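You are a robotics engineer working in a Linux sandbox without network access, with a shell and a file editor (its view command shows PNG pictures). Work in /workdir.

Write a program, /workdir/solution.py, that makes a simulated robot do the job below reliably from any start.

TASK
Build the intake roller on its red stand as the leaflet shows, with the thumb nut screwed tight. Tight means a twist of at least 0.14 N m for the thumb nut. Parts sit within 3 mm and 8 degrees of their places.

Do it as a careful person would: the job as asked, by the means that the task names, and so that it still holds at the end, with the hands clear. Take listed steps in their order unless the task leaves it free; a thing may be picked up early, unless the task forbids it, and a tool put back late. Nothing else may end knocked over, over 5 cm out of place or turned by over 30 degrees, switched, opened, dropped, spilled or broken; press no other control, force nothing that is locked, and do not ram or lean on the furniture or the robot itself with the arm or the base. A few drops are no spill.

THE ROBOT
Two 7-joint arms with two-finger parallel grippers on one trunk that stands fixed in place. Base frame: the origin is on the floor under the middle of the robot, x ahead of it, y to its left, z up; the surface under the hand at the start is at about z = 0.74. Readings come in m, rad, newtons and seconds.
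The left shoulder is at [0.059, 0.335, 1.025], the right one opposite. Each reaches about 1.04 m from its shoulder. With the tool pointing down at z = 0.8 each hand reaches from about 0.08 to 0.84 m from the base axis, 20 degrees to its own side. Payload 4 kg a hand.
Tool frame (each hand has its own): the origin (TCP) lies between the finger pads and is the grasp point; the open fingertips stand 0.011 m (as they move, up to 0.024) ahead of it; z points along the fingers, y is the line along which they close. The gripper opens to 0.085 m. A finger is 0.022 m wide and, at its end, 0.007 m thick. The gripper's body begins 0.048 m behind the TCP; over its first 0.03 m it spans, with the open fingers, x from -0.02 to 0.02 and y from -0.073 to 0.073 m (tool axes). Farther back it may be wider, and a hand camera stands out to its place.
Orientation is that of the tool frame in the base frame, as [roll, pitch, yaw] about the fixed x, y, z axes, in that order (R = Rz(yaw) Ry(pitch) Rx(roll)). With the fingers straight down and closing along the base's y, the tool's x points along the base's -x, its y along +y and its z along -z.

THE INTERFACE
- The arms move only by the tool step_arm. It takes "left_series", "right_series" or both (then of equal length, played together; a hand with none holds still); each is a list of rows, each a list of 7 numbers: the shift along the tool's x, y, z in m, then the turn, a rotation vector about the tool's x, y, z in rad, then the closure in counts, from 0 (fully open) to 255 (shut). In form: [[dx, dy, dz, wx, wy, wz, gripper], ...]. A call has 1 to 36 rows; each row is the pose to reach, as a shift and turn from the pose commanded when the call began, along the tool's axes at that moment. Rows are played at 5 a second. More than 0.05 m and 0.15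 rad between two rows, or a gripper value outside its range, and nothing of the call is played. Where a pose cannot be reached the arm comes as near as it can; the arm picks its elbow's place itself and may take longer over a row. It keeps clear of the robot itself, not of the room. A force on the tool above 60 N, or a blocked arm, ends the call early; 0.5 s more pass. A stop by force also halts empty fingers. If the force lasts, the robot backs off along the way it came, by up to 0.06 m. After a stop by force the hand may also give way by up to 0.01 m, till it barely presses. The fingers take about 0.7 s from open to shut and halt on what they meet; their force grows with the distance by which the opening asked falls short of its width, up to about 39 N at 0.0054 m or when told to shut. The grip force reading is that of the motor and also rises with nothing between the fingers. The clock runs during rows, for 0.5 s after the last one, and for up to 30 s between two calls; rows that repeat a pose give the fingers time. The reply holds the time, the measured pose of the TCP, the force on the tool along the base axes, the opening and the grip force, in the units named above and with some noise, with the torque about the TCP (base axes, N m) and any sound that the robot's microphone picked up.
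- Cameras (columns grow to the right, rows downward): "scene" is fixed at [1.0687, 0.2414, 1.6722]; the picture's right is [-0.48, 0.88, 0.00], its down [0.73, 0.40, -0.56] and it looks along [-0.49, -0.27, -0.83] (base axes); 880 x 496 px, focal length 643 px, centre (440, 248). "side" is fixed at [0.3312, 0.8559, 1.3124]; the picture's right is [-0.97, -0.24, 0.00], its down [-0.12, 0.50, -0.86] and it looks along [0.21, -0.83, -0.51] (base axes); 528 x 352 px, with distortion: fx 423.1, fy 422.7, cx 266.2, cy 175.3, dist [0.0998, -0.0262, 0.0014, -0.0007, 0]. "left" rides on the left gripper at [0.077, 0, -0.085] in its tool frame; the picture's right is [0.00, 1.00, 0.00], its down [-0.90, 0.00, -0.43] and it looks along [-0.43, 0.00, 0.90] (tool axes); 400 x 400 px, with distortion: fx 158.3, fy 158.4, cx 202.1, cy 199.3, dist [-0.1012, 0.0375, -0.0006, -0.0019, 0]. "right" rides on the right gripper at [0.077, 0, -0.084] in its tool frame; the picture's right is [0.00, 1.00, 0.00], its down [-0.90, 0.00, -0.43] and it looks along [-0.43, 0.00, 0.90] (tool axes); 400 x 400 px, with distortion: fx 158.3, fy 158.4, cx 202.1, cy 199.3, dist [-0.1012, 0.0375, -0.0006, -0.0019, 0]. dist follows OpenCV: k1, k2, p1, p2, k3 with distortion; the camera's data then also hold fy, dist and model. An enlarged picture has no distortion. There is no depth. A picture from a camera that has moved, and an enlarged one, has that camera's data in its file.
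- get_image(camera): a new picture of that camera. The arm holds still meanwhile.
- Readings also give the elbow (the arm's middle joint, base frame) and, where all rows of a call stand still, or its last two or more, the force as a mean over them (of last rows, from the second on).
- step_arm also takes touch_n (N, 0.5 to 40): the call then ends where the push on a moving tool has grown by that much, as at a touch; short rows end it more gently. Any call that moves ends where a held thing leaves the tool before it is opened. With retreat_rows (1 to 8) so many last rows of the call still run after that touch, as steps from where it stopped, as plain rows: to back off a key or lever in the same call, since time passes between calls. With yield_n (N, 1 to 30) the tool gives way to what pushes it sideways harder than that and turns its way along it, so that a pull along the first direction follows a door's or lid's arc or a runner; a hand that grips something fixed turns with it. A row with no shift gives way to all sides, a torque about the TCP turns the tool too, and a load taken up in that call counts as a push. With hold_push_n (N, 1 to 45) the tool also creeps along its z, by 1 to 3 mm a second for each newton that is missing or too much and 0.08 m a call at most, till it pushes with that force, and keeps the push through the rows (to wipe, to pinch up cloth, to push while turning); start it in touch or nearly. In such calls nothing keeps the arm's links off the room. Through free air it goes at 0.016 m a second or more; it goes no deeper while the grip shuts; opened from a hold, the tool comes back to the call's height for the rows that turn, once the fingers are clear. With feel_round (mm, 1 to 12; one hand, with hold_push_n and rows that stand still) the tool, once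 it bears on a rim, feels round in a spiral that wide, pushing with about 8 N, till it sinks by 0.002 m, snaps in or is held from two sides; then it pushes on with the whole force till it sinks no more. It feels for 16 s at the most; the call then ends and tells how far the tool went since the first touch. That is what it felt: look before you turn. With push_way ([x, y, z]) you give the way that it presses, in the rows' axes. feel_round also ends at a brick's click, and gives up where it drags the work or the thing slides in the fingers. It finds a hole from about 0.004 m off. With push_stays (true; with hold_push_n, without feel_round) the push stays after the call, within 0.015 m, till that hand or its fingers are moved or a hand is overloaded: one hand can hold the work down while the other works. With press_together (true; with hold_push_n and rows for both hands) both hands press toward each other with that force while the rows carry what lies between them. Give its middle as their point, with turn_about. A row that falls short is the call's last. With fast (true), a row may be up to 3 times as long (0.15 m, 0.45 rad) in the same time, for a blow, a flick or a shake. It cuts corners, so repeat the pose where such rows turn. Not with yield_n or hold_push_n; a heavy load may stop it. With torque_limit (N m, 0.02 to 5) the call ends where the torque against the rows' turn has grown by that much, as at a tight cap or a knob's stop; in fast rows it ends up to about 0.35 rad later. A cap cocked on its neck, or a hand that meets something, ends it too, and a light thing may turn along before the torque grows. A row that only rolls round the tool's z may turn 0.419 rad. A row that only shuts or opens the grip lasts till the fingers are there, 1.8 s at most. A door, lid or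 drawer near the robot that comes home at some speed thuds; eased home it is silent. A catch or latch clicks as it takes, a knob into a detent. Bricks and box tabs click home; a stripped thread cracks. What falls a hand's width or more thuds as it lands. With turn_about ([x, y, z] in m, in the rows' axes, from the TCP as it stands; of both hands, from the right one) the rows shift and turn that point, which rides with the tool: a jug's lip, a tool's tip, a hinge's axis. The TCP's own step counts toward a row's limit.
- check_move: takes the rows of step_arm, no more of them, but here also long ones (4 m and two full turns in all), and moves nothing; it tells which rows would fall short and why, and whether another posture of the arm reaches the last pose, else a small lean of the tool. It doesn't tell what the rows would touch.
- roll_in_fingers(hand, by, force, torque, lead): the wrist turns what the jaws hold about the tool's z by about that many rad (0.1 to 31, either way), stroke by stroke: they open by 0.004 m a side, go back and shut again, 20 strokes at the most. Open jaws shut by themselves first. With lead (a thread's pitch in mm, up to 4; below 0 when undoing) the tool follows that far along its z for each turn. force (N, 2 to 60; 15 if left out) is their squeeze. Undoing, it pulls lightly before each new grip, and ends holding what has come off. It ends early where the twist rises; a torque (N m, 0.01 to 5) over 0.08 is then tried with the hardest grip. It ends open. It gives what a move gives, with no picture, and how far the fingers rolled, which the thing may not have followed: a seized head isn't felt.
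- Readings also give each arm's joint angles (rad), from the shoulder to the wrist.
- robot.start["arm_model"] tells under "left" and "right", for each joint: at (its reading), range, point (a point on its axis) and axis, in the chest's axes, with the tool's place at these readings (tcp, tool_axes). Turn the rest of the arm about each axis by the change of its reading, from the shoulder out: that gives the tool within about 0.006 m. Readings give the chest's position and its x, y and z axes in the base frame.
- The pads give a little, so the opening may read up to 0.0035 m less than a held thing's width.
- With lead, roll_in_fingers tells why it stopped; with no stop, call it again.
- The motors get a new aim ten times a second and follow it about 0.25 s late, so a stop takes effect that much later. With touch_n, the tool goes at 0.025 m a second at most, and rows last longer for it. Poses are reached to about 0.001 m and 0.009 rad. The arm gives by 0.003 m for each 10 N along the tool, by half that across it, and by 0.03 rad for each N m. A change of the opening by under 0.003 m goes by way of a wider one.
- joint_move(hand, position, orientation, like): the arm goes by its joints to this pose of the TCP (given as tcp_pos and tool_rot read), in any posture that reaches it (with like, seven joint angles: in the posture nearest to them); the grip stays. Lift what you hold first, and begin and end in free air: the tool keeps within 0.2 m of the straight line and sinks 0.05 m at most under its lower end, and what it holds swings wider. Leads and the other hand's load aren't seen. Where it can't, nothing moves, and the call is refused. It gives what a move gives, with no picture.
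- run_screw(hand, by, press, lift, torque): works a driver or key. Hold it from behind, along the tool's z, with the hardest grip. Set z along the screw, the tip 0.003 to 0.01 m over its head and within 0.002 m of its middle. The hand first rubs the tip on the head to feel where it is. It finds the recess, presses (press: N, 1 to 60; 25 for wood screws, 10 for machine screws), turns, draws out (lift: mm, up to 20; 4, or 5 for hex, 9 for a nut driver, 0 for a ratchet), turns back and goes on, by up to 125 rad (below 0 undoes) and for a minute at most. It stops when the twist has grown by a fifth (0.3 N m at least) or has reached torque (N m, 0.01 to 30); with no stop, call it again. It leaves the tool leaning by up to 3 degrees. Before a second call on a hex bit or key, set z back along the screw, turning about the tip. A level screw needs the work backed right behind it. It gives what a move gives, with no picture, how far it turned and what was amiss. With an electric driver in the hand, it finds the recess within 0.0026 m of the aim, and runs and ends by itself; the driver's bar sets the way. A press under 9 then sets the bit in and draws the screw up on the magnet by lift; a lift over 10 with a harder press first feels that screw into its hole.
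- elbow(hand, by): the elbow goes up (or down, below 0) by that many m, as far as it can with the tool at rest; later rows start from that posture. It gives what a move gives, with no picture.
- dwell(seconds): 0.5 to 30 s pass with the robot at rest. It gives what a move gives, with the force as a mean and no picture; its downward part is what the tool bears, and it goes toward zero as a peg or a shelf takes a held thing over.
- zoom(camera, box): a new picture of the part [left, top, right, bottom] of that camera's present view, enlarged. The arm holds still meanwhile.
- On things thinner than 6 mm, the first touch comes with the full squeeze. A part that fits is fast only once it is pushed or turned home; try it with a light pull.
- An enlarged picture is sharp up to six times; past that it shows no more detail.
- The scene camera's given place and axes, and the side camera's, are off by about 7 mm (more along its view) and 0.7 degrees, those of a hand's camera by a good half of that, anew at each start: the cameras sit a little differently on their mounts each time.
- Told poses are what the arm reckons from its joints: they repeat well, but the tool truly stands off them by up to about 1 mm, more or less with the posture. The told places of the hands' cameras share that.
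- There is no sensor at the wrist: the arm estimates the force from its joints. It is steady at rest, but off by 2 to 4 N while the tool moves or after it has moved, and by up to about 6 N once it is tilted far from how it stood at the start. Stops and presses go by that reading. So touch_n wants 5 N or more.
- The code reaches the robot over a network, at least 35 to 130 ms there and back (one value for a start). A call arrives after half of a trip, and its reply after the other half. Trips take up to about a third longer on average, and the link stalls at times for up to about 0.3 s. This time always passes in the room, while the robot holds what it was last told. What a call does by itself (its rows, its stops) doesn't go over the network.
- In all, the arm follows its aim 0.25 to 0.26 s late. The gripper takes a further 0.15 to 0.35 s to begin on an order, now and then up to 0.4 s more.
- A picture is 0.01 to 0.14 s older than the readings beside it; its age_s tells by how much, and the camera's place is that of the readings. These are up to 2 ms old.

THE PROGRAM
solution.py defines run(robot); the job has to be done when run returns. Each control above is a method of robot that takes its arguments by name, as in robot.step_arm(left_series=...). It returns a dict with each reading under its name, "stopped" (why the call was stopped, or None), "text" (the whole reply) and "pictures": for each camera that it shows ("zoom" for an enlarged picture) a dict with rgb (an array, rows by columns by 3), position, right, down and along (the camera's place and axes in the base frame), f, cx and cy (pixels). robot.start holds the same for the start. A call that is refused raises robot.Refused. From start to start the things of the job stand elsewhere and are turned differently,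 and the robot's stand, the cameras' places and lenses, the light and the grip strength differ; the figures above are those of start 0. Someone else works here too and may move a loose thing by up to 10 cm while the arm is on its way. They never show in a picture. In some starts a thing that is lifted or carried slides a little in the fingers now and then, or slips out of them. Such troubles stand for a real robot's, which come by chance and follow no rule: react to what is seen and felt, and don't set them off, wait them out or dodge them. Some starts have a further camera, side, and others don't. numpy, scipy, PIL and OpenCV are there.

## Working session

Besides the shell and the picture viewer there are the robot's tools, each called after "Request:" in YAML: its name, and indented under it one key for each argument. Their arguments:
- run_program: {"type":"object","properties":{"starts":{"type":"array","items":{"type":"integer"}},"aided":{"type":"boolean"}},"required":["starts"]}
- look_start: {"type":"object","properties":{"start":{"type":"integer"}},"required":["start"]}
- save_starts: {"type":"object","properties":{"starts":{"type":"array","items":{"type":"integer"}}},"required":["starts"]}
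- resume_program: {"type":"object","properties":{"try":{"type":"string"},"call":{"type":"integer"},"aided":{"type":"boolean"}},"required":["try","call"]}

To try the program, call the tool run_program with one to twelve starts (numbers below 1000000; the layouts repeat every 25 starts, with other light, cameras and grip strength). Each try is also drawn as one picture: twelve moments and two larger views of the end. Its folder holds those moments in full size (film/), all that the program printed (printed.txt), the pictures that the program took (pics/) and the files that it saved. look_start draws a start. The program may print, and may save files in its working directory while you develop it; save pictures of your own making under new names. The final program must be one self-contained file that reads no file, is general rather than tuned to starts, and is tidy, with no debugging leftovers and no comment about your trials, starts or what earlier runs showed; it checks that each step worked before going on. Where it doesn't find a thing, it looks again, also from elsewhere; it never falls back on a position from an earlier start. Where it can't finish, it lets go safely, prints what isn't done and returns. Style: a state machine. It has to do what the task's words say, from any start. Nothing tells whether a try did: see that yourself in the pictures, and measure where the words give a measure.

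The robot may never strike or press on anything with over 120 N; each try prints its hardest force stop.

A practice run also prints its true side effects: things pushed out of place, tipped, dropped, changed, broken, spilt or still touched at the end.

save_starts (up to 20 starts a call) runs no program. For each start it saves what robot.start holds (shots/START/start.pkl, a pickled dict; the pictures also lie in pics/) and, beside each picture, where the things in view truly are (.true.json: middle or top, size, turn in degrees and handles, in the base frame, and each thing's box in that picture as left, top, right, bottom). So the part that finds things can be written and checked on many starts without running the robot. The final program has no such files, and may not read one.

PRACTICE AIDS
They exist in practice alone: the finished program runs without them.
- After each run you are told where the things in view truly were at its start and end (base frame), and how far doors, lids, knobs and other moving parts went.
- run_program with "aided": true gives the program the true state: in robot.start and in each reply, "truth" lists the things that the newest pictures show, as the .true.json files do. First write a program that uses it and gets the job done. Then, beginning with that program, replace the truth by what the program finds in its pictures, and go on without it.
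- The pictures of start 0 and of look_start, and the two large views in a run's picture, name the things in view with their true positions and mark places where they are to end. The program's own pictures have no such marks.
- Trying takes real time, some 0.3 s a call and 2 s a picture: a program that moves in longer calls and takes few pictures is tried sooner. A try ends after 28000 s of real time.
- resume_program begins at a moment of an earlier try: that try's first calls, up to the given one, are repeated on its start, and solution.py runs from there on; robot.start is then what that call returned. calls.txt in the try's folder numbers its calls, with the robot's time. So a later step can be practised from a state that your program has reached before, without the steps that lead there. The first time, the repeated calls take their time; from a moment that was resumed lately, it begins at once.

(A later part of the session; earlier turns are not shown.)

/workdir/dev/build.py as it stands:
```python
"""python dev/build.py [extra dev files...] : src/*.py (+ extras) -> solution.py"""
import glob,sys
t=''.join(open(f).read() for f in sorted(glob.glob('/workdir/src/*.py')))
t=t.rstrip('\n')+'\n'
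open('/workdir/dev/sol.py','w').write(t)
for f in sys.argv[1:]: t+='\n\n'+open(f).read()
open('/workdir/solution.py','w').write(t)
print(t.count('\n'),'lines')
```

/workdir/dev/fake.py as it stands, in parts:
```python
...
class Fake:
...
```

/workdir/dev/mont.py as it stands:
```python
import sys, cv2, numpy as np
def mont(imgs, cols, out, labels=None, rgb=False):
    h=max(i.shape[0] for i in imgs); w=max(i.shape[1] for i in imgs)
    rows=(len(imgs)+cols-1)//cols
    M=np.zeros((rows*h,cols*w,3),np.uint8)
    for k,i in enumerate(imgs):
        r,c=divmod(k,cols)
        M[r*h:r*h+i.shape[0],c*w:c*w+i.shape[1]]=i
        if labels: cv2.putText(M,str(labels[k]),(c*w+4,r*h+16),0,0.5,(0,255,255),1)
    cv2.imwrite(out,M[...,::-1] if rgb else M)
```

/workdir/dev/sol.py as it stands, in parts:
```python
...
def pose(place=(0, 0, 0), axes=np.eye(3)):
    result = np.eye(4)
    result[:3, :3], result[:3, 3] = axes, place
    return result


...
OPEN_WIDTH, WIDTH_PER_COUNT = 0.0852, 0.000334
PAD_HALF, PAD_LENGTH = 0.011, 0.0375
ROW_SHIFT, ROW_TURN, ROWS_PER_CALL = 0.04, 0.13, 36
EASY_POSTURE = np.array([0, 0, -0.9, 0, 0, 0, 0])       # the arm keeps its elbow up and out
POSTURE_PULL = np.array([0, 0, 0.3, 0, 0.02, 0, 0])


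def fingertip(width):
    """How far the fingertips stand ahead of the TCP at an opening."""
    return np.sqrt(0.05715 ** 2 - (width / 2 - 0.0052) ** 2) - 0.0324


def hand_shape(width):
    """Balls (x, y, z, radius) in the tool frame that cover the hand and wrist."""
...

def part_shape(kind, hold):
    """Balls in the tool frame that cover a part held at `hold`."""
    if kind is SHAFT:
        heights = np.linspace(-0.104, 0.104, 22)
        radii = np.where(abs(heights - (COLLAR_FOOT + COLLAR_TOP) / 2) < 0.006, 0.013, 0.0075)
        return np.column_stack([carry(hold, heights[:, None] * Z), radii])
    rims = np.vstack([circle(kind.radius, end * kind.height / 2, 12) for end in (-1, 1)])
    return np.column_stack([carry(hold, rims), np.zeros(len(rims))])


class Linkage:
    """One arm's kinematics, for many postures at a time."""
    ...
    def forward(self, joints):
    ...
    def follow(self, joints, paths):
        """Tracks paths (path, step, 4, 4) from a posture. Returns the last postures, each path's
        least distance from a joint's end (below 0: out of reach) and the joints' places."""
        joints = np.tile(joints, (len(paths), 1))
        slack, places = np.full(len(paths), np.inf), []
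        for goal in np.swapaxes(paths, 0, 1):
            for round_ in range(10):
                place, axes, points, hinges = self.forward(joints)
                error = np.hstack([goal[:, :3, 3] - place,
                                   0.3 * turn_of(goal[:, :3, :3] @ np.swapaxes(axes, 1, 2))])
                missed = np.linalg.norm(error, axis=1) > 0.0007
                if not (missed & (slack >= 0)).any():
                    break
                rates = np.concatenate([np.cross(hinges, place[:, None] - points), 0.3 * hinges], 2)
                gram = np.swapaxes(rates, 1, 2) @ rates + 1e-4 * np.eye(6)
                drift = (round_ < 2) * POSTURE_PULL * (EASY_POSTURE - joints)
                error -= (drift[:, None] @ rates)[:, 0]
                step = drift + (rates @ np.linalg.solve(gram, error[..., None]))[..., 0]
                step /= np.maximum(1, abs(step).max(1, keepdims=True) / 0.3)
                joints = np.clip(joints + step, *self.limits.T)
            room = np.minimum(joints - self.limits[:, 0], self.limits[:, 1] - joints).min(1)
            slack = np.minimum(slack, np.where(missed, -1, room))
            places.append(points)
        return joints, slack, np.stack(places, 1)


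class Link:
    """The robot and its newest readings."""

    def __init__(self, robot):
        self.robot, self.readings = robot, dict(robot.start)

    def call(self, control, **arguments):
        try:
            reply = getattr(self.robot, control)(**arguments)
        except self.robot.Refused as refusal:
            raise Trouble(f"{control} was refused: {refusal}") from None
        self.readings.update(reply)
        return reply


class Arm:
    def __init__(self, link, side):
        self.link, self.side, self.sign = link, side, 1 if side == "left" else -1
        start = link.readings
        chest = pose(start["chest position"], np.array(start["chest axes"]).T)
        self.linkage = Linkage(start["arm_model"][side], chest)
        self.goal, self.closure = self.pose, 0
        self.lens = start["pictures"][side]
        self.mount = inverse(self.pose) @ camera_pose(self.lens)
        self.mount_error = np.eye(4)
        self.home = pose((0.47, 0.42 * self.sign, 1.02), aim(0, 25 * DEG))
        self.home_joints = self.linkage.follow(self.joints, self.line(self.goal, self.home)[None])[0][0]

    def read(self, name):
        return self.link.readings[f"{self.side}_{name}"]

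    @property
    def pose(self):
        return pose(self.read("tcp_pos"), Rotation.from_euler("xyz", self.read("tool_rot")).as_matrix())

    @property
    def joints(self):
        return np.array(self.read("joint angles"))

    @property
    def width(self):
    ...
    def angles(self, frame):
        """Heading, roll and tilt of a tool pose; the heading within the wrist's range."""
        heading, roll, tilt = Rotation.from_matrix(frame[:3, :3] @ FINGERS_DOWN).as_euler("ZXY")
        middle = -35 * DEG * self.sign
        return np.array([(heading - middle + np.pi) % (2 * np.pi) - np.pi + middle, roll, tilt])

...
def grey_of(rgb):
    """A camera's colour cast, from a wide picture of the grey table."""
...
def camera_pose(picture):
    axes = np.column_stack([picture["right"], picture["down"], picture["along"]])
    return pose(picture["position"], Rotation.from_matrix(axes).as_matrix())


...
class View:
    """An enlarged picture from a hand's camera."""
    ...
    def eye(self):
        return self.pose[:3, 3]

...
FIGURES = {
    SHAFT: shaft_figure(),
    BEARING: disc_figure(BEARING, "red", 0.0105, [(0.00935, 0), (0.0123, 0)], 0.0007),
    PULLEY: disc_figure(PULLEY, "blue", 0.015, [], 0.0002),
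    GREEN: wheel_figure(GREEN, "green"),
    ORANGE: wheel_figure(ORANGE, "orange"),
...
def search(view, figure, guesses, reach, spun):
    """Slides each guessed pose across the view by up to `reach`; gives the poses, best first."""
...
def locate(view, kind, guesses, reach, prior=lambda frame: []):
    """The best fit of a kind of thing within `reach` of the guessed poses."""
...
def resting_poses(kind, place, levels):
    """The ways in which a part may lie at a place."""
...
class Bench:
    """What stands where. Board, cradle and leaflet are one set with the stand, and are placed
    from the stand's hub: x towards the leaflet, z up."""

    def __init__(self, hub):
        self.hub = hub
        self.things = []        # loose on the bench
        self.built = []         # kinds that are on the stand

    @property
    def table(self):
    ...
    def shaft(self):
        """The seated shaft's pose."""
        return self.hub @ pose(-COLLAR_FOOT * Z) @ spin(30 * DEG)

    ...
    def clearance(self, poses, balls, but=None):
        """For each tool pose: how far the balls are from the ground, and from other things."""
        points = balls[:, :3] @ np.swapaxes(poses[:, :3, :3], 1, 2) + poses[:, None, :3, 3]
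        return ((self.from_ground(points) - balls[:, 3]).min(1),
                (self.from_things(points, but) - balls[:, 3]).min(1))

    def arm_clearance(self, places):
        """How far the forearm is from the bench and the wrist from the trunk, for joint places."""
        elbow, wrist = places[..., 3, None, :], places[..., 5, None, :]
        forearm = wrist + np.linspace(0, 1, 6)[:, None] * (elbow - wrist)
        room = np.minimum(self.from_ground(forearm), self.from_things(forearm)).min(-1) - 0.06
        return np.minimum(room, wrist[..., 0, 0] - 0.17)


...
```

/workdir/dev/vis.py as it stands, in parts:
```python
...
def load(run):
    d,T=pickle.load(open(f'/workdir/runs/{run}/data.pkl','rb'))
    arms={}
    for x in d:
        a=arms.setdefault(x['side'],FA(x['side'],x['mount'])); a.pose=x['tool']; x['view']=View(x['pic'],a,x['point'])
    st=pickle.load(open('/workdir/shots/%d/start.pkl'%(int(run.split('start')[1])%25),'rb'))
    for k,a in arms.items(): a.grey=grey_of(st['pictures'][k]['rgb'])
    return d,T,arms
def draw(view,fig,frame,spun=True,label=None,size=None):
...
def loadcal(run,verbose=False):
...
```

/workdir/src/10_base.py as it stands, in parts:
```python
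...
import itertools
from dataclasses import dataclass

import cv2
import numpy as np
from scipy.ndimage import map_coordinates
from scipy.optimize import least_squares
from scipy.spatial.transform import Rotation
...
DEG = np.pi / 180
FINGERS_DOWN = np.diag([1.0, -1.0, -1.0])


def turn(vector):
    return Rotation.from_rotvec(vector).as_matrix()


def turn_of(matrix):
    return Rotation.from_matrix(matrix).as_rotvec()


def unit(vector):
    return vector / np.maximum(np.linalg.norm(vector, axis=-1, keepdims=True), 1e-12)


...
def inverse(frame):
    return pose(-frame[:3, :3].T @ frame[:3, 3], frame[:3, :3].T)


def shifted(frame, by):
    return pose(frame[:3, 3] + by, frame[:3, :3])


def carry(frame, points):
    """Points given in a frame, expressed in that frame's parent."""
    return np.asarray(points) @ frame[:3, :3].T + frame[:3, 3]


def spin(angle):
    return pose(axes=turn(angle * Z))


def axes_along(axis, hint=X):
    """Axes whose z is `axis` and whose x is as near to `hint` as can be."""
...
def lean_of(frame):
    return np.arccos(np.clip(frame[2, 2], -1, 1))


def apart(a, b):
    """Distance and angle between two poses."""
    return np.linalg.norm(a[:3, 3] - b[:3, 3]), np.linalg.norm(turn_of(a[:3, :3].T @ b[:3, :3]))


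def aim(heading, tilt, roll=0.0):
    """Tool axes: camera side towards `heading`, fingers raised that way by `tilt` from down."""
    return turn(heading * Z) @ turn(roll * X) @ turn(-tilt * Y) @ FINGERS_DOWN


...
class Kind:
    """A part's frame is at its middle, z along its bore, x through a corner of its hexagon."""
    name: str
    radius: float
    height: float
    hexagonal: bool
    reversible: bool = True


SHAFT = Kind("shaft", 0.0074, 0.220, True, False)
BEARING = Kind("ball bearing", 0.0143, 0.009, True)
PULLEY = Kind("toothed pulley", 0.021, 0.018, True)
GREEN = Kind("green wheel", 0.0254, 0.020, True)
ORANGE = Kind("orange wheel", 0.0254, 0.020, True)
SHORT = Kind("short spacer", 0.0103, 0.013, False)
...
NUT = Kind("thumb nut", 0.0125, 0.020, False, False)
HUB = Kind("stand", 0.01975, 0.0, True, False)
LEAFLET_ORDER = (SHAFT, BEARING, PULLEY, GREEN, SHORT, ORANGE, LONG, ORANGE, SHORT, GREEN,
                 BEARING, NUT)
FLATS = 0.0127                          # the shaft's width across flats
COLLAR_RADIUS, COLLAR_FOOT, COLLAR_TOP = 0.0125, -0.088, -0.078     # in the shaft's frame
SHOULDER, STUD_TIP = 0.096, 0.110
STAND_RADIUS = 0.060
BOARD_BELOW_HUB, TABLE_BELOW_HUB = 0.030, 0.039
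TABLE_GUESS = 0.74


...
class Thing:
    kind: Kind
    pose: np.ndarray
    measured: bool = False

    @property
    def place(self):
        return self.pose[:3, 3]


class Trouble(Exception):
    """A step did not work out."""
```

```bash
cd /workdir && python - <<'E'
import re
p='src/20_arm.py'; t=open(p).read()
t=t.replace('''EASY_POSTURE = np.array([0, 0, -0.9, 0, 0, 0, 0])       # the arm keeps its elbow up and out
POSTURE_PULL = np.array([0, 0, 0.3, 0, 0.02, 0, 0])
''','''EASY_POSTURE = np.array([-0.8, 0.6, -0.9, 1.7, 0.1, 0.7, 1.3])     # elbow up and out
GREATEST_ZOOM = 6
''')
t=t.replace('for round_ in range(10):','for _ in range(10):')
t=t.replace('''                drift = (round_ < 2) * POSTURE_PULL * (EASY_POSTURE - joints)
                error -= (drift[:, None] @ rates)[:, 0]
                step = drift + (rates @ np.linalg.solve(gram, error[..., None]))[..., 0]
''','''                step = (rates @ np.linalg.solve(gram, error[..., None]))[..., 0]
''')
open(p,'w').write(t)
E
python dev/build.py && cd dev && python - <<'E'
import sol as M, numpy as np, json, glob
from fake import Fake
np.set_printoptions(precision=3,suppress=True,linewidth=200)
f=Fake(0,M)
for a in f.arms.values():
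    for q in ([-0.7,0.6,-0.9,1.6,0.1,1.1,1.3],[-0.8,0.6,-0.9,1.7,0.1,0.7,1.3],[-0.95,0.55,-0.9,1.8,0.1,0.7,1.3],[-1.0,0.6,-0.7,1.8,0.0,0.6,1.3]):
        p,R,pts,_=a.linkage.forward(np.array([q])); print(a.side,p[0],a.angles(M.pose(p[0],R[0]))/M.DEG,pts[0,3],pts[0,5])
for s in range(25):
    f=Fake(s,M); T=f.start['truth']
    st=[t for t in T if t['name']=='roller stand'][0]['centre']
    print(s,st[:2],len(T),f.start['left_tcp_pos'],f.start['right_tcp_pos'],np.round(f.start['left_tool_rot'],1),[(t['name'][:8],t['tilt']) for t in T if t['tilt']>2 and t['name']!='roller shaft'])
E
```

```text
912 lines
left [0.512 0.28  0.972] [-82.948  -2.542 -21.125] [0.234 0.486 1.375] [0.511 0.392 1.26 ]
left [0.591 0.313 0.965] [-70.943  12.731 -26.669] [0.217 0.503 1.375] [0.488 0.425 1.235]
left [0.546 0.374 0.95 ] [-65.399  10.331 -23.624] [0.179 0.51  1.386] [0.448 0.466 1.229]
left [0.547 0.477 0.907] [-47.521   7.642 -24.719] [0.181 0.531 1.375] [0.432 0.547 1.186]
right [ 0.512 -0.281  0.972] [ 82.913   2.544 -21.121] [ 0.234 -0.487  1.375] [ 0.511 -0.393  1.26 ]
right [ 0.591 -0.314  0.965] [ 70.909 -12.73  -26.668] [ 0.217 -0.503  1.375] [ 0.488 -0.426  1.235]
right [ 0.546 -0.375  0.95 ] [ 65.365 -10.33  -23.621] [ 0.179 -0.51   1.386] [ 0.448 -0.466  1.229]
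right [ 0.547 -0.477  0.907] [ 47.487  -7.641 -24.717] [ 0.181 -0.531  1.375] [ 0.432 -0.548  1.186]
0 [0.605, 0.02] 15 [0.5139, 0.1764, 0.9989] [0.4844, -0.2458, 1.0304] [-3.1  0.   3.1] [('roller w', 13)]
1 [0.605, 0.02] 14 [0.4835, 0.2472, 1.0161] [0.4972, -0.2184, 1.0148] [-3.1  0.   3.1] []
2 [0.605, 0.07] 14 [0.4918, 0.2985, 1.0606] [0.3727, -0.0524, 1.0551] [-3.1  0.   3.1] [('ball bea', 28), ('roller w', 20)]
3 [0.605, -0.08] 14 [0.4236, 0.1788, 1.0982] [0.4848, -0.2451, 1.0554] [3.1 0.  3.1] [('roller w', 11)]
4 [0.605, 0.02] 14 [0.465, 0.2814, 1.0133] [0.4415, -0.1292, 1.056] [ 3.1  0.  -3.1] [('roller w', 12)]
5 [0.605, -0.08] 15 [0.536, 0.0898, 1.0047] [0.4496, -0.3053, 1.0684] [-3.1  0.   3.1] []
6 [0.605, -0.13] 14 [0.5153, 0.1723, 0.9926] [0.4207, -0.1859, 1.0945] [-3.1  0.   3.1] []
7 [0.605, -0.08] 14 [0.4515, 0.0864, 1.0832] [0.4547, -0.2978, 1.0244] [ 3.1  0.  -3.1] [('roller w', 12), ('roller w', 21)]
8 [0.655, 0.07] 13 [0.4551, 0.2978, 1.0823] [0.4306, -0.1599, 1.0712] [-3.1  0.  -3.1] [('roller w', 14), ('ball bea', 28)]
9 [0.655, 0.02] 14 [0.4561, 0.296, 1.0708] [0.4476, -0.1035, 1.0729] [-3.1  0.  -3.1] []
10 [0.605, 0.02] 14 [0.4722, 0.2694, 1.0823] [0.4307, -0.1621, 1.079] [3.1 0.  3.1] []
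11 [0.605, 0.07] 14 [0.4825, 0.25, 0.995] [0.4511, -0.0892, 1.0986] [-3.1  0.   3.1] []
12 [0.605, -0.08] 14 [0.4376, 0.1416, 1.0698] [0.4988, -0.2936, 0.9969] [-3.1  0.   3.1] [('short sp', 90)]
13 [0.605, 0.02] 14 [0.4601, 0.2894, 1.0784] [0.4265, -0.1729, 1.0688] [3.1 0.  3.1] []
14 [0.605, -0.03] 14 [0.4304, 0.1614, 1.098] [0.4916, -0.2315, 1.0326] [ 3.1 -0.   3.1] [('long spa', 90)]
15 [0.605, -0.03] 14 [0.5104, 0.1867, 1.0393] [0.4286, -0.1649, 1.0896] [ 3.1  0.  -3.1] [('short sp', 90), ('thumb nu', 90)]
16 [0.605, -0.03] 14 [0.4335, 0.1546, 1.0992] [0.4905, -0.2341, 1.0286] [-3.1  0.  -3.1] [('roller w', 12), ('roller w', 13), ('ball bea', 36)]
17 [0.605, -0.03] 15 [0.5181, 0.1643, 1.002] [0.4879, -0.2399, 1.0121] [3.1 0.  3.1] [('ball bea', 32)]
18 [0.605, -0.13] 15 [0.5158, 0.1716, 1.0076] [0.5112, -0.1856, 1.0007] [3.1 0.  3.1] [('roller w', 16), ('roller w', 12)]
19 [0.605, 0.02] 14 [0.4817, 0.2514, 0.9915] [0.4466, -0.1089, 1.0608] [3.1 0.  3.1] []
20 [0.655, 0.07] 14 [0.4628, 0.2846, 1.0581] [0.5118, -0.1837, 1.025] [-3.1  0.  -3.1] [('toothed ', 20), ('short sp', 35)]
21 [0.605, -0.08] 14 [0.4272, 0.1702, 1.067] [0.4216, -0.1835, 1.0659] [-3.1  0.  -3.1] [('roller w', 13)]
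22 [0.605, -0.08] 14 [0.4465, 0.1105, 1.0408] [0.4982, -0.2184, 1.0144] [-3.1  0.   3.1] [('roller w', 12), ('roller w', 14)]
23 [0.605, -0.13] 14 [0.455, 0.0664, 1.0767] [0.5109, -0.3794, 1.0325] [3.1 0.  3.1] []
24 [0.605, -0.08] 15 [0.5187, 0.1612, 0.9906] [0.5427, -0.3143, 0.991] [3.1 0.  3.1] [('toothed ', 13)]
```

```bash
cd /workdir && python - <<'E'
p='src/20_arm.py'; t=open(p).read()
t=t[:t.index('class Link:')]+'''class Link:
    """The robot and its newest readings."""

    def __init__(self, robot):
        self.robot, self.readings, self.at_rest = robot, dict(robot.start), True

    def call(self, control, **arguments):
        try:
            reply = getattr(self.robot, control)(**arguments)
        except self.robot.Refused as refusal:
            raise Trouble(f"{control} was refused: {refusal}") from None
        self.readings.update(reply)
        self.at_rest = control in ("dwell", "zoom")
        return reply

    def rest(self):
        if not self.at_rest:
            self.call("dwell", seconds=0.5)


class Arm:
    def __init__(self, link, side):
        self.link, self.side, self.sign = link, side, 1 if side == "left" else -1
        start = link.readings
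        chest = pose(start["chest position"], np.array(start["chest axes"]).T)
        self.linkage = Linkage(start["arm_model"][side], chest)
        self.goal, self.closure = self.pose, 0
        self.load = None        # the Thing in the fingers, posed in the tool frame
        self.lens = start["pictures"][side]
        self.grey = grey_of(self.lens["rgb"])
        self.mount = inverse(self.pose) @ camera_pose(self.lens)
        self.mount_error = np.eye(4)
        self.home = pose((0.50, 0.42 * self.sign, 1.0), aim(-60 * DEG * self.sign, 25 * DEG))
        place, axes = self.linkage.forward(EASY_POSTURE[None])[:2]
        self.home_joints = self.linkage.follow(EASY_POSTURE, self.line(pose(place[0], axes[0]), self.home)[None])[0][0]

    def read(self, name):
        return self.link.readings[f"{self.side}_{name}"]

    @property
    def pose(self):
        return pose(self.read("tcp_pos"), Rotation.from_euler("xyz", self.read("tool_rot")).as_matrix())

    @property
    def joints(self):
        return np.array(self.read("joint angles"))

    @property
    def width(self):
        return self.read("width")

    @property
    def camera(self):
        """The camera's pose in the tool frame."""
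        return self.mount @ self.mount_error

    @property
    def shape(self):
        """Balls in the tool frame that cover the hand and its load."""
        hand = hand_shape(self.width)
        return np.vstack([hand, part_shape(self.load)]) if self.load else hand

    @property
    def bulk(self):
        """A few large balls in the base frame that cover the hand and the arm."""
        joints = self.linkage.forward(self.joints[None])[2][0]
        hand = carry(self.pose, [(0, 0, 0), (0, 0.04, -0.05), (0, -0.04, -0.05), (0.05, 0, -0.125)])
        middles = np.vstack([hand, np.linspace(carry(self.pose, -0.12 * Z), joints[5], 4),
                             np.linspace(joints[5], joints[3], 5)[1:]])
        return np.column_stack([middles, np.full(len(middles), 0.06)])

    def angles(self, frame):
        """Heading, roll and pitch of a tool pose; the heading within the wrist's range."""
        heading, roll, pitch = Rotation.from_matrix(frame[:3, :3] @ FINGERS_DOWN).as_euler("ZXY")
        middle = -35 * DEG * self.sign
        return np.array([(heading - middle + np.pi) % (2 * np.pi) - np.pi + middle, roll, pitch])

    def line(self, a, b, count=None, shift=ROW_SHIFT):
        """Poses on the straight way from a to b, without a."""
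        first, last = self.angles(a), self.angles(b)
        if count is None:
            swing = np.hypot(abs(last - first)[[0, 2]].sum() * abs(np.sin([first[1], last[1]])).max() ** 0.5,
                             np.linalg.norm(last - first))
            count = int(max(np.linalg.norm(b[:3, 3] - a[:3, 3]) / shift, swing / ROW_TURN)) + 1
        path = np.tile(np.eye(4), (count, 1, 1))
        path[:, :3, 3] = np.linspace(a[:3, 3], b[:3, 3], count + 1)[1:]
        angles = np.linspace(first, last, count + 1)[1:]
        path[:, :3, :3] = Rotation.from_euler("ZXY", angles).as_matrix() @ FINGERS_DOWN
        return path

    def through(self, stops, **spacing):
        return np.concatenate([self.line(a, b, **spacing) for a, b in zip(stops, stops[1:])])

    def play(self, path, **guards):
        """Plays poses as rows; tells whether all of them were reached."""
        while len(path):
            steps = inverse(self.goal) @ path[:ROWS_PER_CALL]
            rows = np.column_stack([steps[:, :3, 3], turn_of(steps[:, :3, :3])])
            rows = list(itertools.takewhile(lambda row: np.linalg.norm(row[3:]) < 2.8, rows.tolist()))
            reply = self.link.call("step_arm", **{f"{self.side}_series": [row + [self.closure] for row in rows]},
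                                   **guards)
            if not self.note_goal(path[len(rows) - 1], reply):
                return False
            path = path[len(rows):]
        return True

    def note_goal(self, target, reply):
        """Keeps track of the commanded pose after a call; tells whether the call ran through."""
        if f"{self.side} hand out of reach" in reply["text"]:
            self.goal = self.pose
            return False
        if reply["stopped"]:
            way = unit(target[:3, 3] - self.goal[:3, 3])
            target = shifted(self.goal, way * (way @ (self.pose - self.goal)[:3, 3]))
        distance, angle = apart(target, self.pose)
        self.goal = target if distance < 0.007 and angle < 0.04 else self.pose
        return not reply["stopped"]

    def slide(self, target, shift=ROW_SHIFT, **guards):
        return self.play(self.line(self.goal, target, shift=shift), **guards)

    def open_to(self, width):
        self.closure = int(np.clip(round((OPEN_WIDTH - width) / WIDTH_PER_COUNT), 0, 255))
        self.play(self.goal[None])

    def holds(self, kind):
        return abs(self.width - kind.width) < 0.0035

    def reset(self):
        """Goes home by the joints, into the posture that plans start from."""
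        self.link.call("joint_move", hand=self.side, position=self.home[:3, 3].tolist(),
                       orientation=Rotation.from_matrix(self.home[:3, :3]).as_euler("xyz").tolist(),
                       like=self.home_joints.tolist())
        self.goal = self.home if apart(self.pose, self.home)[0] < 0.005 else self.pose

    def look(self, point, half_size):
        """An enlarged picture of what lies within `half_size` of a point."""
        self.link.rest()
        x, y, depth = carry(inverse(self.pose @ self.camera), point)
        corners = (np.array([x, y]) + half_size * np.array([[-1, 0], [1, 0], [0, -1], [0, 1]])) / depth
        k1, k2 = self.lens.get("dist", (0, 0))[:2]
        square = np.minimum((corners ** 2).sum(1, keepdims=True), 2)
        pixels = corners * (1 + k1 * square + k2 * square ** 2) * self.lens["f"]
        pixels += self.lens["cx"], self.lens["cy"]
        size = np.array(self.lens["rgb"].shape[1::-1])
        half = np.clip(np.ptp(pixels, axis=0).max(), size.min() / GREATEST_ZOOM, size.min()) / 2
        middle = np.clip(pixels.mean(0), half, size - half)
        box = [int(round(edge)) for edge in (*(middle - half), *(middle + half))]
        return View(self.link.call("zoom", camera=self.side, box=box)["pictures"]["zoom"], self, point)


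'''
t=t.replace('''def part_shape(kind, hold):
    """Balls in the tool frame that cover a part held at `hold`."""
    if kind is SHAFT:''','''def part_shape(thing):
    """Balls that cover a part."""
    kind = thing.kind
    if kind is SHAFT:''').replace('carry(hold, heights','carry(thing.pose, heights').replace('carry(hold, rims)','carry(thing.pose, rims)')
t=t.replace('PAD_HALF, PAD_LENGTH = 0.011, 0.0375','PAD_HALF = 0.011')
t=t.replace('[-0.8, 0.6, -0.9, 1.7, 0.1, 0.7, 1.3]','[-0.9, 0.6, -0.9, 1.7, 0.1, 0.8, 1.3]')
open(p,'w').write(t)

p='src/10_base.py'; t=open(p).read()
t=t.replace('''    reversible: bool = True

''','''    reversible: bool = True

    @property
    def width(self):
        """Between the pads that hold it."""
        return FLATS if self is SHAFT else 2 * self.radius

''')
t=t.replace('''    pose: np.ndarray
    measured: bool = False
''','''    pose: np.ndarray
''')
t=t.replace('''class Trouble(Exception):''','''def twin(kind, frame, near):
    """Of the poses in which a part looks as at `frame`, the one turned least from `near`."""
    if kind.reversible and frame[:3, 2] @ near[:3, 2] < 0:
        frame = frame @ FLIP
    x, y = near[:3, 0] @ frame[:3, :2]
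    angle = np.arctan2(y, x)
    return frame @ spin(round(angle / SIXTH) * SIXTH if kind.hexagonal else angle)


class Trouble(Exception):''')
t=t.replace('''FINGERS_DOWN = np.diag([1.0, -1.0, -1.0])
''','''SIXTH = 60 * DEG
FINGERS_DOWN = np.diag([1.0, -1.0, -1.0])
FLIP = np.diag([1.0, -1.0, -1.0, 1.0])
''')
t=t.replace('from dataclasses import dataclass\n','from dataclasses import dataclass\nfrom enum import Enum, auto\n').replace('from scipy.ndimage import map_coordinates\n','')
t=t.replace('BOARD_BELOW_HUB, TABLE_BELOW_HUB = 0.030, 0.039','PLATE_BELOW_HUB, BOARD_BELOW_HUB, TABLE_BELOW_HUB = 0.011, 0.030, 0.039')
t=t.replace("SHOULDER, STUD_TIP = 0.096, 0.110\n","SHOULDER, STUD_TIP = 0.096, 0.110\nNUT_TRAVEL, PITCH_MM = 0.006, 1.0       # from where the nut rests on the stud to where it is tight\n")
open(p,'w').write(t)
E
cat > src/50_world.py <<'E'
# ---------------------------------------------------------------------------- the bench

def box_distance(points, low, high):
    out = np.maximum(np.array(low) - points, points - np.array(high))
    return np.linalg.norm(np.maximum(out, 0), axis=-1) + np.minimum(out.max(-1), 0)


def rod_distance(points, frame, radius, low, high):
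    local = carry(inverse(frame), points)
    flat = np.stack([np.hypot(local[..., 0], local[..., 1]), local[..., 2]], -1)
    return box_distance(flat, (-1, low), (radius, high))


def ball_distance(points, balls):
    return np.min([np.linalg.norm(points - ball[:3], axis=-1) - ball[3] for ball in balls], axis=0)


def part_distance(points, thing):
    kind = thing.kind
    distance = rod_distance(points, thing.pose, kind.radius, -kind.height / 2, kind.height / 2)
    if kind is SHAFT:
        return np.minimum(distance, rod_distance(points, thing.pose, COLLAR_RADIUS, COLLAR_FOOT, COLLAR_TOP))
    return distance


class Bench:
    """What stands where. Board, cradle and leaflet are one set with the stand, and are placed
    from the stand's hub: x towards the leaflet, z up."""

    def __init__(self, hub, arms):
        self.hub, self.arms = hub, arms
        self.loose = []         # things that lie about
        self.built = []         # things on the stand, from the shaft up

    @property
    def wanted(self):
        return LEAFLET_ORDER[len(self.built):]

    @property
    def shaft(self):
        """The seated shaft's pose."""
        return self.hub @ pose(-COLLAR_FOOT * Z) @ spin(30 * DEG)

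    def seat(self, kind):
        """The pose in which the next part comes to rest on the stand."""
        if kind is SHAFT:
            return self.shaft
        stack = COLLAR_TOP + sum(thing.kind.height for thing in self.built[1:])
        return self.shaft @ pose(((SHOULDER + NUT_TRAVEL if kind is NUT else stack) + kind.height / 2) * Z)

    def level(self, point):
        """The height of the surface under a point."""
        local = carry(inverse(self.hub), point)[:2]
        if np.hypot(*local) < STAND_RADIUS:
            return self.hub[2, 3] - PLATE_BELOW_HUB
        on_board = box_distance(local, *BOARD) < 0.004
        return self.hub[2, 3] - (BOARD_BELOW_HUB if on_board else TABLE_BELOW_HUB)

    def from_ground(self, points):
        local = carry(inverse(self.hub), points)
        board = box_distance(local, (*BOARD[0], -1), (*BOARD[1], -BOARD_BELOW_HUB))
        plate = rod_distance(points, self.hub, STAND_RADIUS, -1, -PLATE_BELOW_HUB)
        return np.min([board, plate, local[..., 2] + TABLE_BELOW_HUB], axis=0)

    def from_tall_things(self, points, arm):
        """Distance from the leaflet, the hub and what is built on it, and the other arm."""
        x, y, z = np.moveaxis(carry(inverse(self.hub), points), -1, 0)
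        face = 0.5 * (z + TABLE_BELOW_HUB) - 0.866 * (x - 0.192)
        leaflet = np.max([face, 0.192 - x, abs(y) - 0.213, z - 0.228], axis=0)
        return np.min([leaflet, rod_distance(points, self.hub, HUB.radius, -1, 0),
                       *(part_distance(points, thing) for thing in self.built),
                       *(ball_distance(points, other.bulk) for other in self.arms if other is not arm)], axis=0)

    def from_things(self, points, arm, but=None):
        local = carry(inverse(self.hub), points)
        local[..., 1] = abs(local[..., 1])
        return np.min([self.from_tall_things(points, arm), box_distance(local, *CRADLE_BLOCK),
                       *(part_distance(points, thing) for thing in self.loose if thing is not but)], axis=0)

    def clearance(self, arm, poses, balls, but=None):
        """For each tool pose: how far the balls are from the ground, and from other things."""
        points = balls[:, :3] @ np.swapaxes(poses[..., :3, :3], -1, -2) + poses[..., None, :3, 3]
        return np.array([self.from_ground(points) - balls[:, 3],
                         self.from_things(points, arm, but) - balls[:, 3]]).min(-1)

    def arm_clearance(self, arm, places):
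        """How far the forearm is from the bench and the wrist from the trunk, for joint places."""
        elbow, wrist = places[..., 3, None, :], places[..., 5, None, :]
        forearm = wrist + np.linspace(0, 1, 6)[:, None] * (elbow - wrist)
        room = np.minimum(self.from_ground(forearm), self.from_things(forearm, arm)).min(-1) - 0.06
        return np.minimum(room, wrist[..., 0, 0] - 0.17)


E
python - <<'E'
p='/workdir/src/10_base.py'; t=open(p).read()
t=t.replace("TABLE_GUESS = 0.74\n","""BOARD = (-0.115, -0.35), (0.175, 0.35)                              # corners in the hub's frame
CRADLE_BLOCK = (0.107, 0.043, -1), (0.163, 0.057, -0.012)
TABLE_GUESS = 0.74
""")
open(p,'w').write(t)
E
cat > src/60_plan.py <<'E'
# ---------------------------------------------------------------------------- planning

HEADINGS = np.arange(-180, 180, 15) * DEG
TRAVEL_MARGINS = np.array([0.04, 0.012])        # from the ground, from things
APPROACH, RETREAT, STAND_OFF = 0.045, 0.06, 0.04

# For each tilt of the hand against a part's axis: how far the pads' low corner stands past
# that axis, and the cost of such a hold.
HOLD_TILTS = {0: (-0.011, 1.0), 15: (-0.008, 0.8), 35: (-0.002, 0.5), 54: (0.003, 0.0),
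              66: (0.004, 0.5), 78: (0.005, 0.7), 90: (0.0065, 0.7)}


def effort(arm, bench, tours):
    """A cost for each list of poses that the tool goes through from the arm's home: low for easy
    postures, infinite where the arm cannot go."""
    if not len(tours):
        return np.zeros(0)
    paths = [np.concatenate([arm.line(arm.home, stops[0], 14), arm.through([stops[0], *stops], count=3)[2:]])
             for stops in tours]
    joints, slack, places = arm.linkage.follow(arm.home_joints, np.array(paths))
    room = bench.arm_clearance(arm, places[:, 13:]).min(1)
    cost = 4 * np.maximum(0.6 - slack, 0) + 0.15 * np.linalg.norm(joints - arm.home_joints, axis=1)
    return np.where((slack > 0.03) & (room > 0), cost + 15 * np.maximum(0.06 - room, 0), np.inf)


def route(arm, bench, stops):
    """A free way to the first of some poses, such that the arm can go on through the others."""
    def exits(frame):
        back, over = 0.09 * backward(frame), max(bench.hub[2, 3] + 0.27 - frame[2, 3], 0.03) * Z
        steps = ([], [0.04 * Z], [0.1 * Z], [back], [back + 0.06 * Z], [over], [back / 2 + over],
                 [0.05 * Z, back + over])
        return [[shifted(frame, step) for step in way] for way in steps]

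    def length(way):
        return np.linalg.norm(np.diff([stop[:3, 3] for stop in way], axis=0), axis=1).sum() + 0.03 * len(way)

    def is_free(way):
        fine = arm.through(way, shift=0.0125)
        return all((bench.clearance(arm, fine[part::4], balls).min(1) >= margins).all()
                   for part in range(min(4, len(fine))))

    balls = arm.shape
    margins = np.minimum(TRAVEL_MARGINS, bench.clearance(arm, np.array([arm.goal, stops[0]]), balls).min(1) - 0.001)
    ways = [[arm.goal, *out, *between, *back[::-1], stops[0]]
            for out in exits(arm.goal) for back in exits(stops[0]) for between in ([], [arm.home])]
    for way in itertools.islice(filter(is_free, sorted(ways, key=length)), 20):
        path = arm.through(way)
        _, slack, places = arm.linkage.follow(arm.joints, arm.through([*way, *stops[1:]])[None])
        if slack[0] > 0 and bench.arm_clearance(arm, places[0, len(path) // 4:]).min() > -0.01:
            return path
    return None


def backward(tool):
    """The level direction in which a hand draws back."""
    return unit(np.cross(tool[:3, 1], Z))


def viewpoints(arm, bench, point, distance, tilt, bearing, headings):
    """Tool poses, best first, from which the camera has a free view of a point that lies
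    `bearing` off the tool's z, towards the fingers."""
    seen_at = arm.camera[:3, 3] + distance * np.array([-np.sin(bearing), 0, np.cos(bearing)])
    poses = np.array([pose(point - aim(heading, tilt) @ seen_at, aim(heading, tilt)) for heading in headings])
    sight = np.column_stack([np.linspace(arm.camera[:3, 3], seen_at, 12)[:-3], np.full(9, 0.005)])
    cost = effort(arm, bench, poses[:, None]) + 0.5 * np.arange(len(poses))
    cost += 3 * (bench.clearance(arm, poses, sight)[1] < 0)
    cost[(bench.clearance(arm, poses, hand_shape(OPEN_WIDTH)).T < TRAVEL_MARGINS).any(1)] = np.inf
    return [poses[i] for i in np.argsort(cost) if np.isfinite(cost[i])]


def hold(kind, tilt, lift):
    """The tool's pose in a part's frame, the pads' low corner `lift` over the part's lower end."""
    axes = aim(0, tilt * DEG)
    corner = np.array([HOLD_TILTS[tilt][0], 0, lift - kind.height / 2])
    return pose(corner - axes @ [-PAD_HALF, 0, fingertip(kind.width)], axes)


def holds(kind):
    """The ways to hold a part, as (cost, tool pose in its frame)."""
    if kind is SHAFT:
        return [(cost + more, hold(kind, tilt, lift)) for tilt, cost in ((90, 0), (78, 0.3))
                for lift, more in ((0.079, 0), (0.099, 0.3))]
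    best = np.clip(kind.height / 5, 0.002, 0.004)
    lifts = [lift for lift in (best, best + 0.002, best + 0.005, best + 0.01) if lift <= kind.height - 0.005]
    return [(cost + 2 * (lift - best) / (kind.height - lift), hold(kind, tilt, lift))
            for tilt, (_, cost) in HOLD_TILTS.items() for lift in lifts]


def way_in(grasp):
    """The poses by which a hand comes down to a grasp, in the plane of its pads."""
    up = unit(Z - grasp[2, 1] * grasp[:3, 1])
    return [shifted(grasp, share * APPROACH * up) for share in (1, 0.5, 0.25, 0)]


def way_on(bench, kind, tool, part):
    """For a tool that holds a part on its seat: the poses beside the shaft's top, over it,
    on the seat and drawn back."""
    top = bench.hub[2, 3] if kind is SHAFT else bench.shaft[2, 3] + STUD_TIP
    over = shifted(tool, (top + 0.006 - part[2, 3] + kind.height / 2) * Z)
    beside = shifted(over, 0.012 * Z if kind is SHAFT else STAND_OFF * backward(tool))
    return [beside, over, tool, tool @ pose(-RETREAT * Z)]


def release_width(kind):
    return kind.width + 0.012


@dataclass
class Plan:
    arm: Arm
    thing: Thing
    cost: float
    grasp: np.ndarray       # the tool's pose on the bench
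    opening: float
    hold: np.ndarray        # the part's pose in the tool frame
    seat: np.ndarray        # the part's pose on the stand


def placing_costs(arm, bench, kind, tool_in_part):
    """The cost of bringing a held part on to its seat, for each of the HEADINGS."""
    seat = bench.seat(kind)
    tours = np.array([way_on(bench, kind, seat @ spin(heading) @ tool_in_part, seat) for heading in HEADINGS])
    checked = np.concatenate([tours, np.linspace(tours[:, 1], tours[:, 2], 6, axis=1)[:, 1:-1]], 1)
    free = np.all([bench.clearance(arm, checked, hand_shape(width)).min((0, 2)) > 0.001
                   for width in (kind.width, release_width(kind))], axis=0)
    costs = np.full(len(HEADINGS), np.inf)
    costs[free] = effort(arm, bench, tours[free])
    return costs


def grasps(arm, bench, thing, tool_in_part):
    """The free ways to take a thing with a given hold, as (cost, heading, tool pose, opening)."""
    kind, found = thing.kind, []
    for flip, heading in itertools.product([np.eye(4), FLIP][:1 + kind.reversible], HEADINGS):
        grasp = thing.pose @ flip @ spin(heading) @ tool_in_part
        across_corners = abs(np.sin(3 * heading)) if kind is SHAFT else 0
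        if grasp[2, 2] < -0.35 and abs(grasp[2, 1]) < 0.65 and grasp[2, 0] > -0.6:
            found.append((abs(grasp[2, 1]) + 3 * across_corners, heading, grasp))
    if not found:
        return []
    ways = np.array([way_in(grasp) for _, _, grasp in found])
    shut = bench.clearance(arm, ways[:, -1], hand_shape(kind.width), thing)
    results = []
    for gap, gap_cost in ((0.016, 0), (0.008, 0.5)):
        ground, things = np.minimum(shut, bench.clearance(arm, ways, hand_shape(kind.width + gap), thing).min(2))
        extra = gap_cost + 150 * np.maximum(0.008 - things, 0) + 500 * np.maximum(0.002 - ground, 0)
        results += [(cost + more, heading, grasp, kind.width + gap)
                    for (cost, heading, grasp), more, free in zip(found, extra, (ground > 0.0005) & (things > 0.002))
                    if free]
    return results


def plan_move(arm, bench, thing, bias):
    """The cheapest way for an arm to bring a thing on to the stand, or None. `bias` gives a
    further cost of a grasp."""
    kind, best = thing.kind, None
    for hold_cost, tool_in_part in sorted(holds(kind), key=lambda option: option[0]):
        if best and hold_cost > best.cost - 0.3:
            break
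        options = grasps(arm, bench, thing, tool_in_part)
        placing = placing_costs(arm, bench, kind, tool_in_part) if options else [np.inf]
        if not np.isfinite(min(placing)):
            continue
        reaching = effort(arm, bench, [way_in(grasp)[::3] for _, _, grasp, _ in options])
        for (cost, heading, grasp, opening), reach in zip(options, reaching):
            matching = np.where((abs(np.sin(3 * (HEADINGS - heading))) < 0.01) | (not kind.hexagonal), placing, np.inf)
            cost += hold_cost + reach + matching.min() + bias(grasp)
            if cost < (best.cost if best else np.inf):
                best = Plan(arm, thing, cost, grasp, opening, inverse(spin(heading) @ tool_in_part),
                            bench.seat(kind) @ spin(HEADINGS[matching.argmin()] - heading))
    return best


E
cat > dev/truth.py <<'E'
"""True parts as Things, for offline tests."""
import numpy as np
def true_things(M,truth):
    st=[t for t in truth if t['name']=='roller stand'][0]['centre']
    hub=M.pose((st[0],st[1],0.779)); out=[]
    K={'ball bearing':M.BEARING,'toothed pulley':M.PULLEY,'roller wheel':M.GREEN,'short spacer':M.SHORT,'long spacer':M.LONG,'thumb nut':M.NUT,'roller shaft':M.SHAFT}
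    for t in truth:
        k=K.get(t['name'])
        if not k: continue
        c=np.array(t['centre'],float); yaw=np.radians(t['yaw']); tilt=np.radians(t['tilt'])
        if k is M.SHAFT: R=M.axes_along(-M.Y,M.X); c[2]=0.7675
        elif t['tilt']>80: R=M.turn(yaw*M.Z)@M.turn(np.pi/2*M.Y); c[2]=(0.749 if c[2]-k.radius>0.745 else 0.74)+k.radius
        elif t['tilt']>3:
            l=c-hub[:3,3]; d=[abs(l[0]+0.115),abs(l[0]-0.175),abs(l[1]+0.35),abs(l[1]-0.35)]
            out_=[-M.X,M.X,-M.Y,M.Y][int(np.argmin(d))]
            R=M.turn(tilt*np.cross(M.Z,out_))@M.turn(yaw*M.Z)
        else: R=M.turn(yaw*M.Z); c[2]=(0.749 if c[2]-k.height/2>0.745 else 0.74)+k.height/2
        out.append(M.Thing(k,M.pose(c,R)))
    return hub,out
E
cat > /tmp/w/p1.py <<'E'
import sys,time; sys.path.insert(0,'/workdir/dev')
import sol as M, numpy as np
from sol import *
from fake import Fake
from truth import true_things
np.set_printoptions(precision=2,suppress=True,linewidth=200)
for s in map(int,sys.argv[1:]):
    f=Fake(s,M); arms=list(f.arms.values())
    for a in arms:
        a.link.readings.update({a.side+'_tcp_pos':a.home[:3,3],a.side+'_tool_rot':Rotation.from_matrix(a.home[:3,:3]).as_euler('xyz'),a.side+'_joint angles':a.home_joints}); a.goal=a.home
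    hub,things=true_things(M,f.start['truth']); b=Bench(hub,arms); b.loose=things
    row=[]; t0=time.time()
    for k in LEAFLET_ORDER:
        c=[t for t in b.loose if t.kind is (GREEN if k is ORANGE else k)]
        if not c: row.append(k.name[:3]+' unseen'); b.built.append(Thing(k,b.seat(k))); continue
        th=c[0]
        P=[p for p in (plan_move(a,b,th,lambda g:0) for a in arms) if p]
        if P:
            p=min(P,key=lambda p:p.cost); tl=np.degrees(np.arccos(-p.hold[2,2]))
            row.append('%s %s%.1f t%.0f h%.0f>%.0f'%(k.name[:3],p.arm.side[0],p.cost,tl,p.arm.angles(p.grasp)[0]/DEG,p.arm.angles(p.seat@inverse(p.hold))[0]/DEG))
        else: row.append('%s NONE %s lean %.0f'%(k.name,(th.place-hub[:3,3]).round(2),lean_of(th.pose)/DEG))
        b.loose.remove(th); b.built.append(Thing(k,b.seat(k)))
    print(s,'%.0fs'%(time.time()-t0),' | '.join(row),flush=True)
print(arms[0].home_joints)
E
python dev/build.py && python /tmp/w/p1.py 1 2
```

```text
1055 lines
1 10s sha l2.0 t78 h-90>-90 | bal l0.3 t54 h-57>-75 | too r0.3 t54 h74>75 | gre l0.3 t54 h-116>-90 | sho r0.3 t54 h109>90 | ora r0.3 t54 h81>105 | lon l0.3 t54 h-71>-90 | ora l0.3 t54 h-68>-75 | sho l0.3 t54 h-75>-90 | gre r0.3 t54 h42>90 | bal r0.3 t54 h78>75 | thu r0.3 t54 h74>75
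2 19s sha l2.0 t78 h-90>-90 | bal l0.5 t54 h-9>-75 | too r0.4 t54 h71>105 | gre l0.3 t54 h-56>-90 | sho l0.5 t54 h-110>-90 | ora l0.6 t54 h-70>-90 | lon r1.3 t54 h145>90 | ora l0.3 t54 h-58>-90 | sho l0.3 t54 h-56>-75 | gre r0.4 t54 h85>75 | bal l0.3 t54 h-71>-90 | thu r0.3 t54 h74>90
[-1.12  0.52 -0.94  1.66 -0.01  1.04  1.33]
```

```bash
cd /workdir && (OMP_NUM_THREADS=1 python /tmp/w/p1.py 0 3 4 5 6 7 8 9 10 11 12 > /tmp/w/o1.txt & OMP_NUM_THREADS=1 python /tmp/w/p1.py 13 14 15 16 17 18 19 20 21 22 23 24 > /tmp/w/o2.txt; wait); cat /tmp/w/o1.txt /tmp/w/o2.txt | python -c "
import sys,re
for l in sys.stdin:
    if l.startswith('['): continue
    a=l.strip().split(' | ')
    keep=[a[0]]+[x for x in a[1:] if 'NONE' in x or 'unseen' in x or float(re.search(r' [lr]([\d.]+) ',x).group(1))>1.0]
    print(' | '.join(keep))
"
```

```text
0 14s sha l2.0 t78 h-90>-90 | sho r4.5 t0 h-15>45
3 15s sha r2.2 t78 h-90>90
4 9s sha l2.0 t78 h-90>-90
5 14s sha r2.2 t78 h-90>90
6 19s sha r2.1 t78 h-90>90 | bal l2.0 t54 h-20>-105
7 22s sha r2.2 t78 h-90>90 | lon l1.4 t54 h-67>-90
8 12s sha l1.9 t90 h-90>-90
9 12s sha l2.0 t78 h-90>-90 | sho l1.4 t54 h-33>-75
10 10s sha l2.0 t78 h-90>-90 | bal r1.1 t54 h21>75
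11 11s sha l2.0 t78 h-90>-90
12 14s sha r2.2 t78 h-90>90 | short spacer NONE [ 0.04  0.37 -0.03] lean 90 | bal r1.7 t15 h171>90
13 10s sha l2.0 t78 h-90>-90
14 17s sha l2.1 t78 h-90>-90 | long spacer NONE [ 0.2   0.3  -0.03] lean 90
15 15s sha l2.1 t78 h-90>-90 | short spacer NONE [-0.14  0.04 -0.03] lean 90 | thu r2.5 t90 h95>90
16 13s sha l2.1 t78 h-90>-90
17 10s sha l2.1 t78 h-90>-90 | bal r2.9 t0 h-19>45
18 17s sha r2.1 t78 h-90>90
19 12s sha l2.0 t78 h-90>-90
20 15s sha l2.0 t78 h-90>-90
21 15s sha r2.2 t78 h-90>90
22 14s sha r2.2 t78 h-90>90
23 22s sha r2.1 t78 h-90>90 | sho r1.2 t15 h167>75
24 13s sha r2.2 t78 h-90>90
```

```bash
cd /workdir && cat > /tmp/w/t8.py <<'E'
import sys; sys.path.insert(0,'/workdir/dev')
from vis import *
ims=[]
for run in ('013_start12','013_start14','013_start15'):
    d,T,arms,hub=loadcal(run)
    for x in d:
        if x['tag']!='part' or x['info']['tilt']<80: continue
        k=x['kind']; v=x['view']; c=np.array(x['info']['centre'])
        ft=locate(v,k,resting_poses(k,c,(0.74,0.749)),0.014)
        print(run,k.name,x['info'],'local',c-hub[:3,3],'axis',ft.pose[:3,2],ft.pose[:3,3],round(ft.edges,2))
        ims.append(draw(v,FIGURES[k],ft.pose,size=280,label=run[9:]))
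mont(ims,4,'/workdir/dev/m1.png',rgb=True)
E
python /tmp/w/t8.py
```

```text
013_start12 short spacer {'name': 'short spacer', 'centre': [0.648, 0.289, 0.75], 'size': [0.021, 0.021, 0.013], 'yaw': -180.0, 'tilt': 90, 'foot_top_z': [0.737, 0.763]} local [ 0.043   0.3691 -0.0294] axis [-0.0102  0.9999  0.0109] [0.6485 0.2898 0.751 ] 0.77
013_start12 short spacer {'name': 'short spacer', 'centre': [0.648, 0.289, 0.75], 'size': [0.021, 0.021, 0.013], 'yaw': -180.0, 'tilt': 90, 'foot_top_z': [0.737, 0.763]} local [ 0.043   0.3691 -0.0294] axis [-0.008   1.     -0.0059] [0.6489 0.2899 0.7539] 0.81
013_start14 long spacer {'name': 'long spacer', 'centre': [0.808, 0.266, 0.751], 'size': [0.021, 0.021, 0.03], 'yaw': 97.0, 'tilt': 90, 'foot_top_z': [0.737, 0.764]} local [ 0.2033  0.2959 -0.0278] axis [0.9921 0.1252 0.01  ] [0.8059 0.2673 0.7518] 0.78
013_start14 long spacer {'name': 'long spacer', 'centre': [0.808, 0.266, 0.751], 'size': [0.021, 0.021, 0.03], 'yaw': 97.0, 'tilt': 90, 'foot_top_z': [0.737, 0.764]} local [ 0.2033  0.2959 -0.0278] axis [ 0.9921  0.124  -0.0209] [0.8077 0.2675 0.7516] 0.77
013_start15 short spacer {'name': 'short spacer', 'centre': [0.469, 0.007, 0.751], 'size': [0.021, 0.021, 0.013], 'yaw': 91.0, 'tilt': 90, 'foot_top_z': [0.739, 0.762]} local [-0.1363  0.0368 -0.0282] axis [ 0.9992  0.0326 -0.0224] [0.4678 0.0066 0.7517] 0.73
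013_start15 short spacer {'name': 'short spacer', 'centre': [0.469, 0.007, 0.751], 'size': [0.021, 0.021, 0.013], 'yaw': 91.0, 'tilt': 90, 'foot_top_z': [0.739, 0.762]} local [-0.1363  0.0368 -0.0282] axis [ 0.9892  0.0266 -0.1443] [0.4699 0.0075 0.7619] 0.65
013_start15 thumb nut {'name': 'thumb nut', 'centre': [0.469, -0.045, 0.752], 'size': [0.025, 0.025, 0.02], 'yaw': 95.0, 'tilt': 90, 'foot_top_z': [0.735, 0.768]} local [-0.1363 -0.0152 -0.0272] axis [-0.9969 -0.0783 -0.0005] [ 0.4695 -0.047   0.7538] 0.78
013_start15 thumb nut {'name': 'thumb nut', 'centre': [0.469, -0.045, 0.752], 'size': [0.025, 0.025, 0.02], 'yaw': 95.0, 'tilt': 90, 'foot_top_z': [0.735, 0.768]} local [-0.1363 -0.0152 -0.0272] axis [-0.9961 -0.0884 -0.001 ] [ 0.4687 -0.0439  0.7531] 0.65
```

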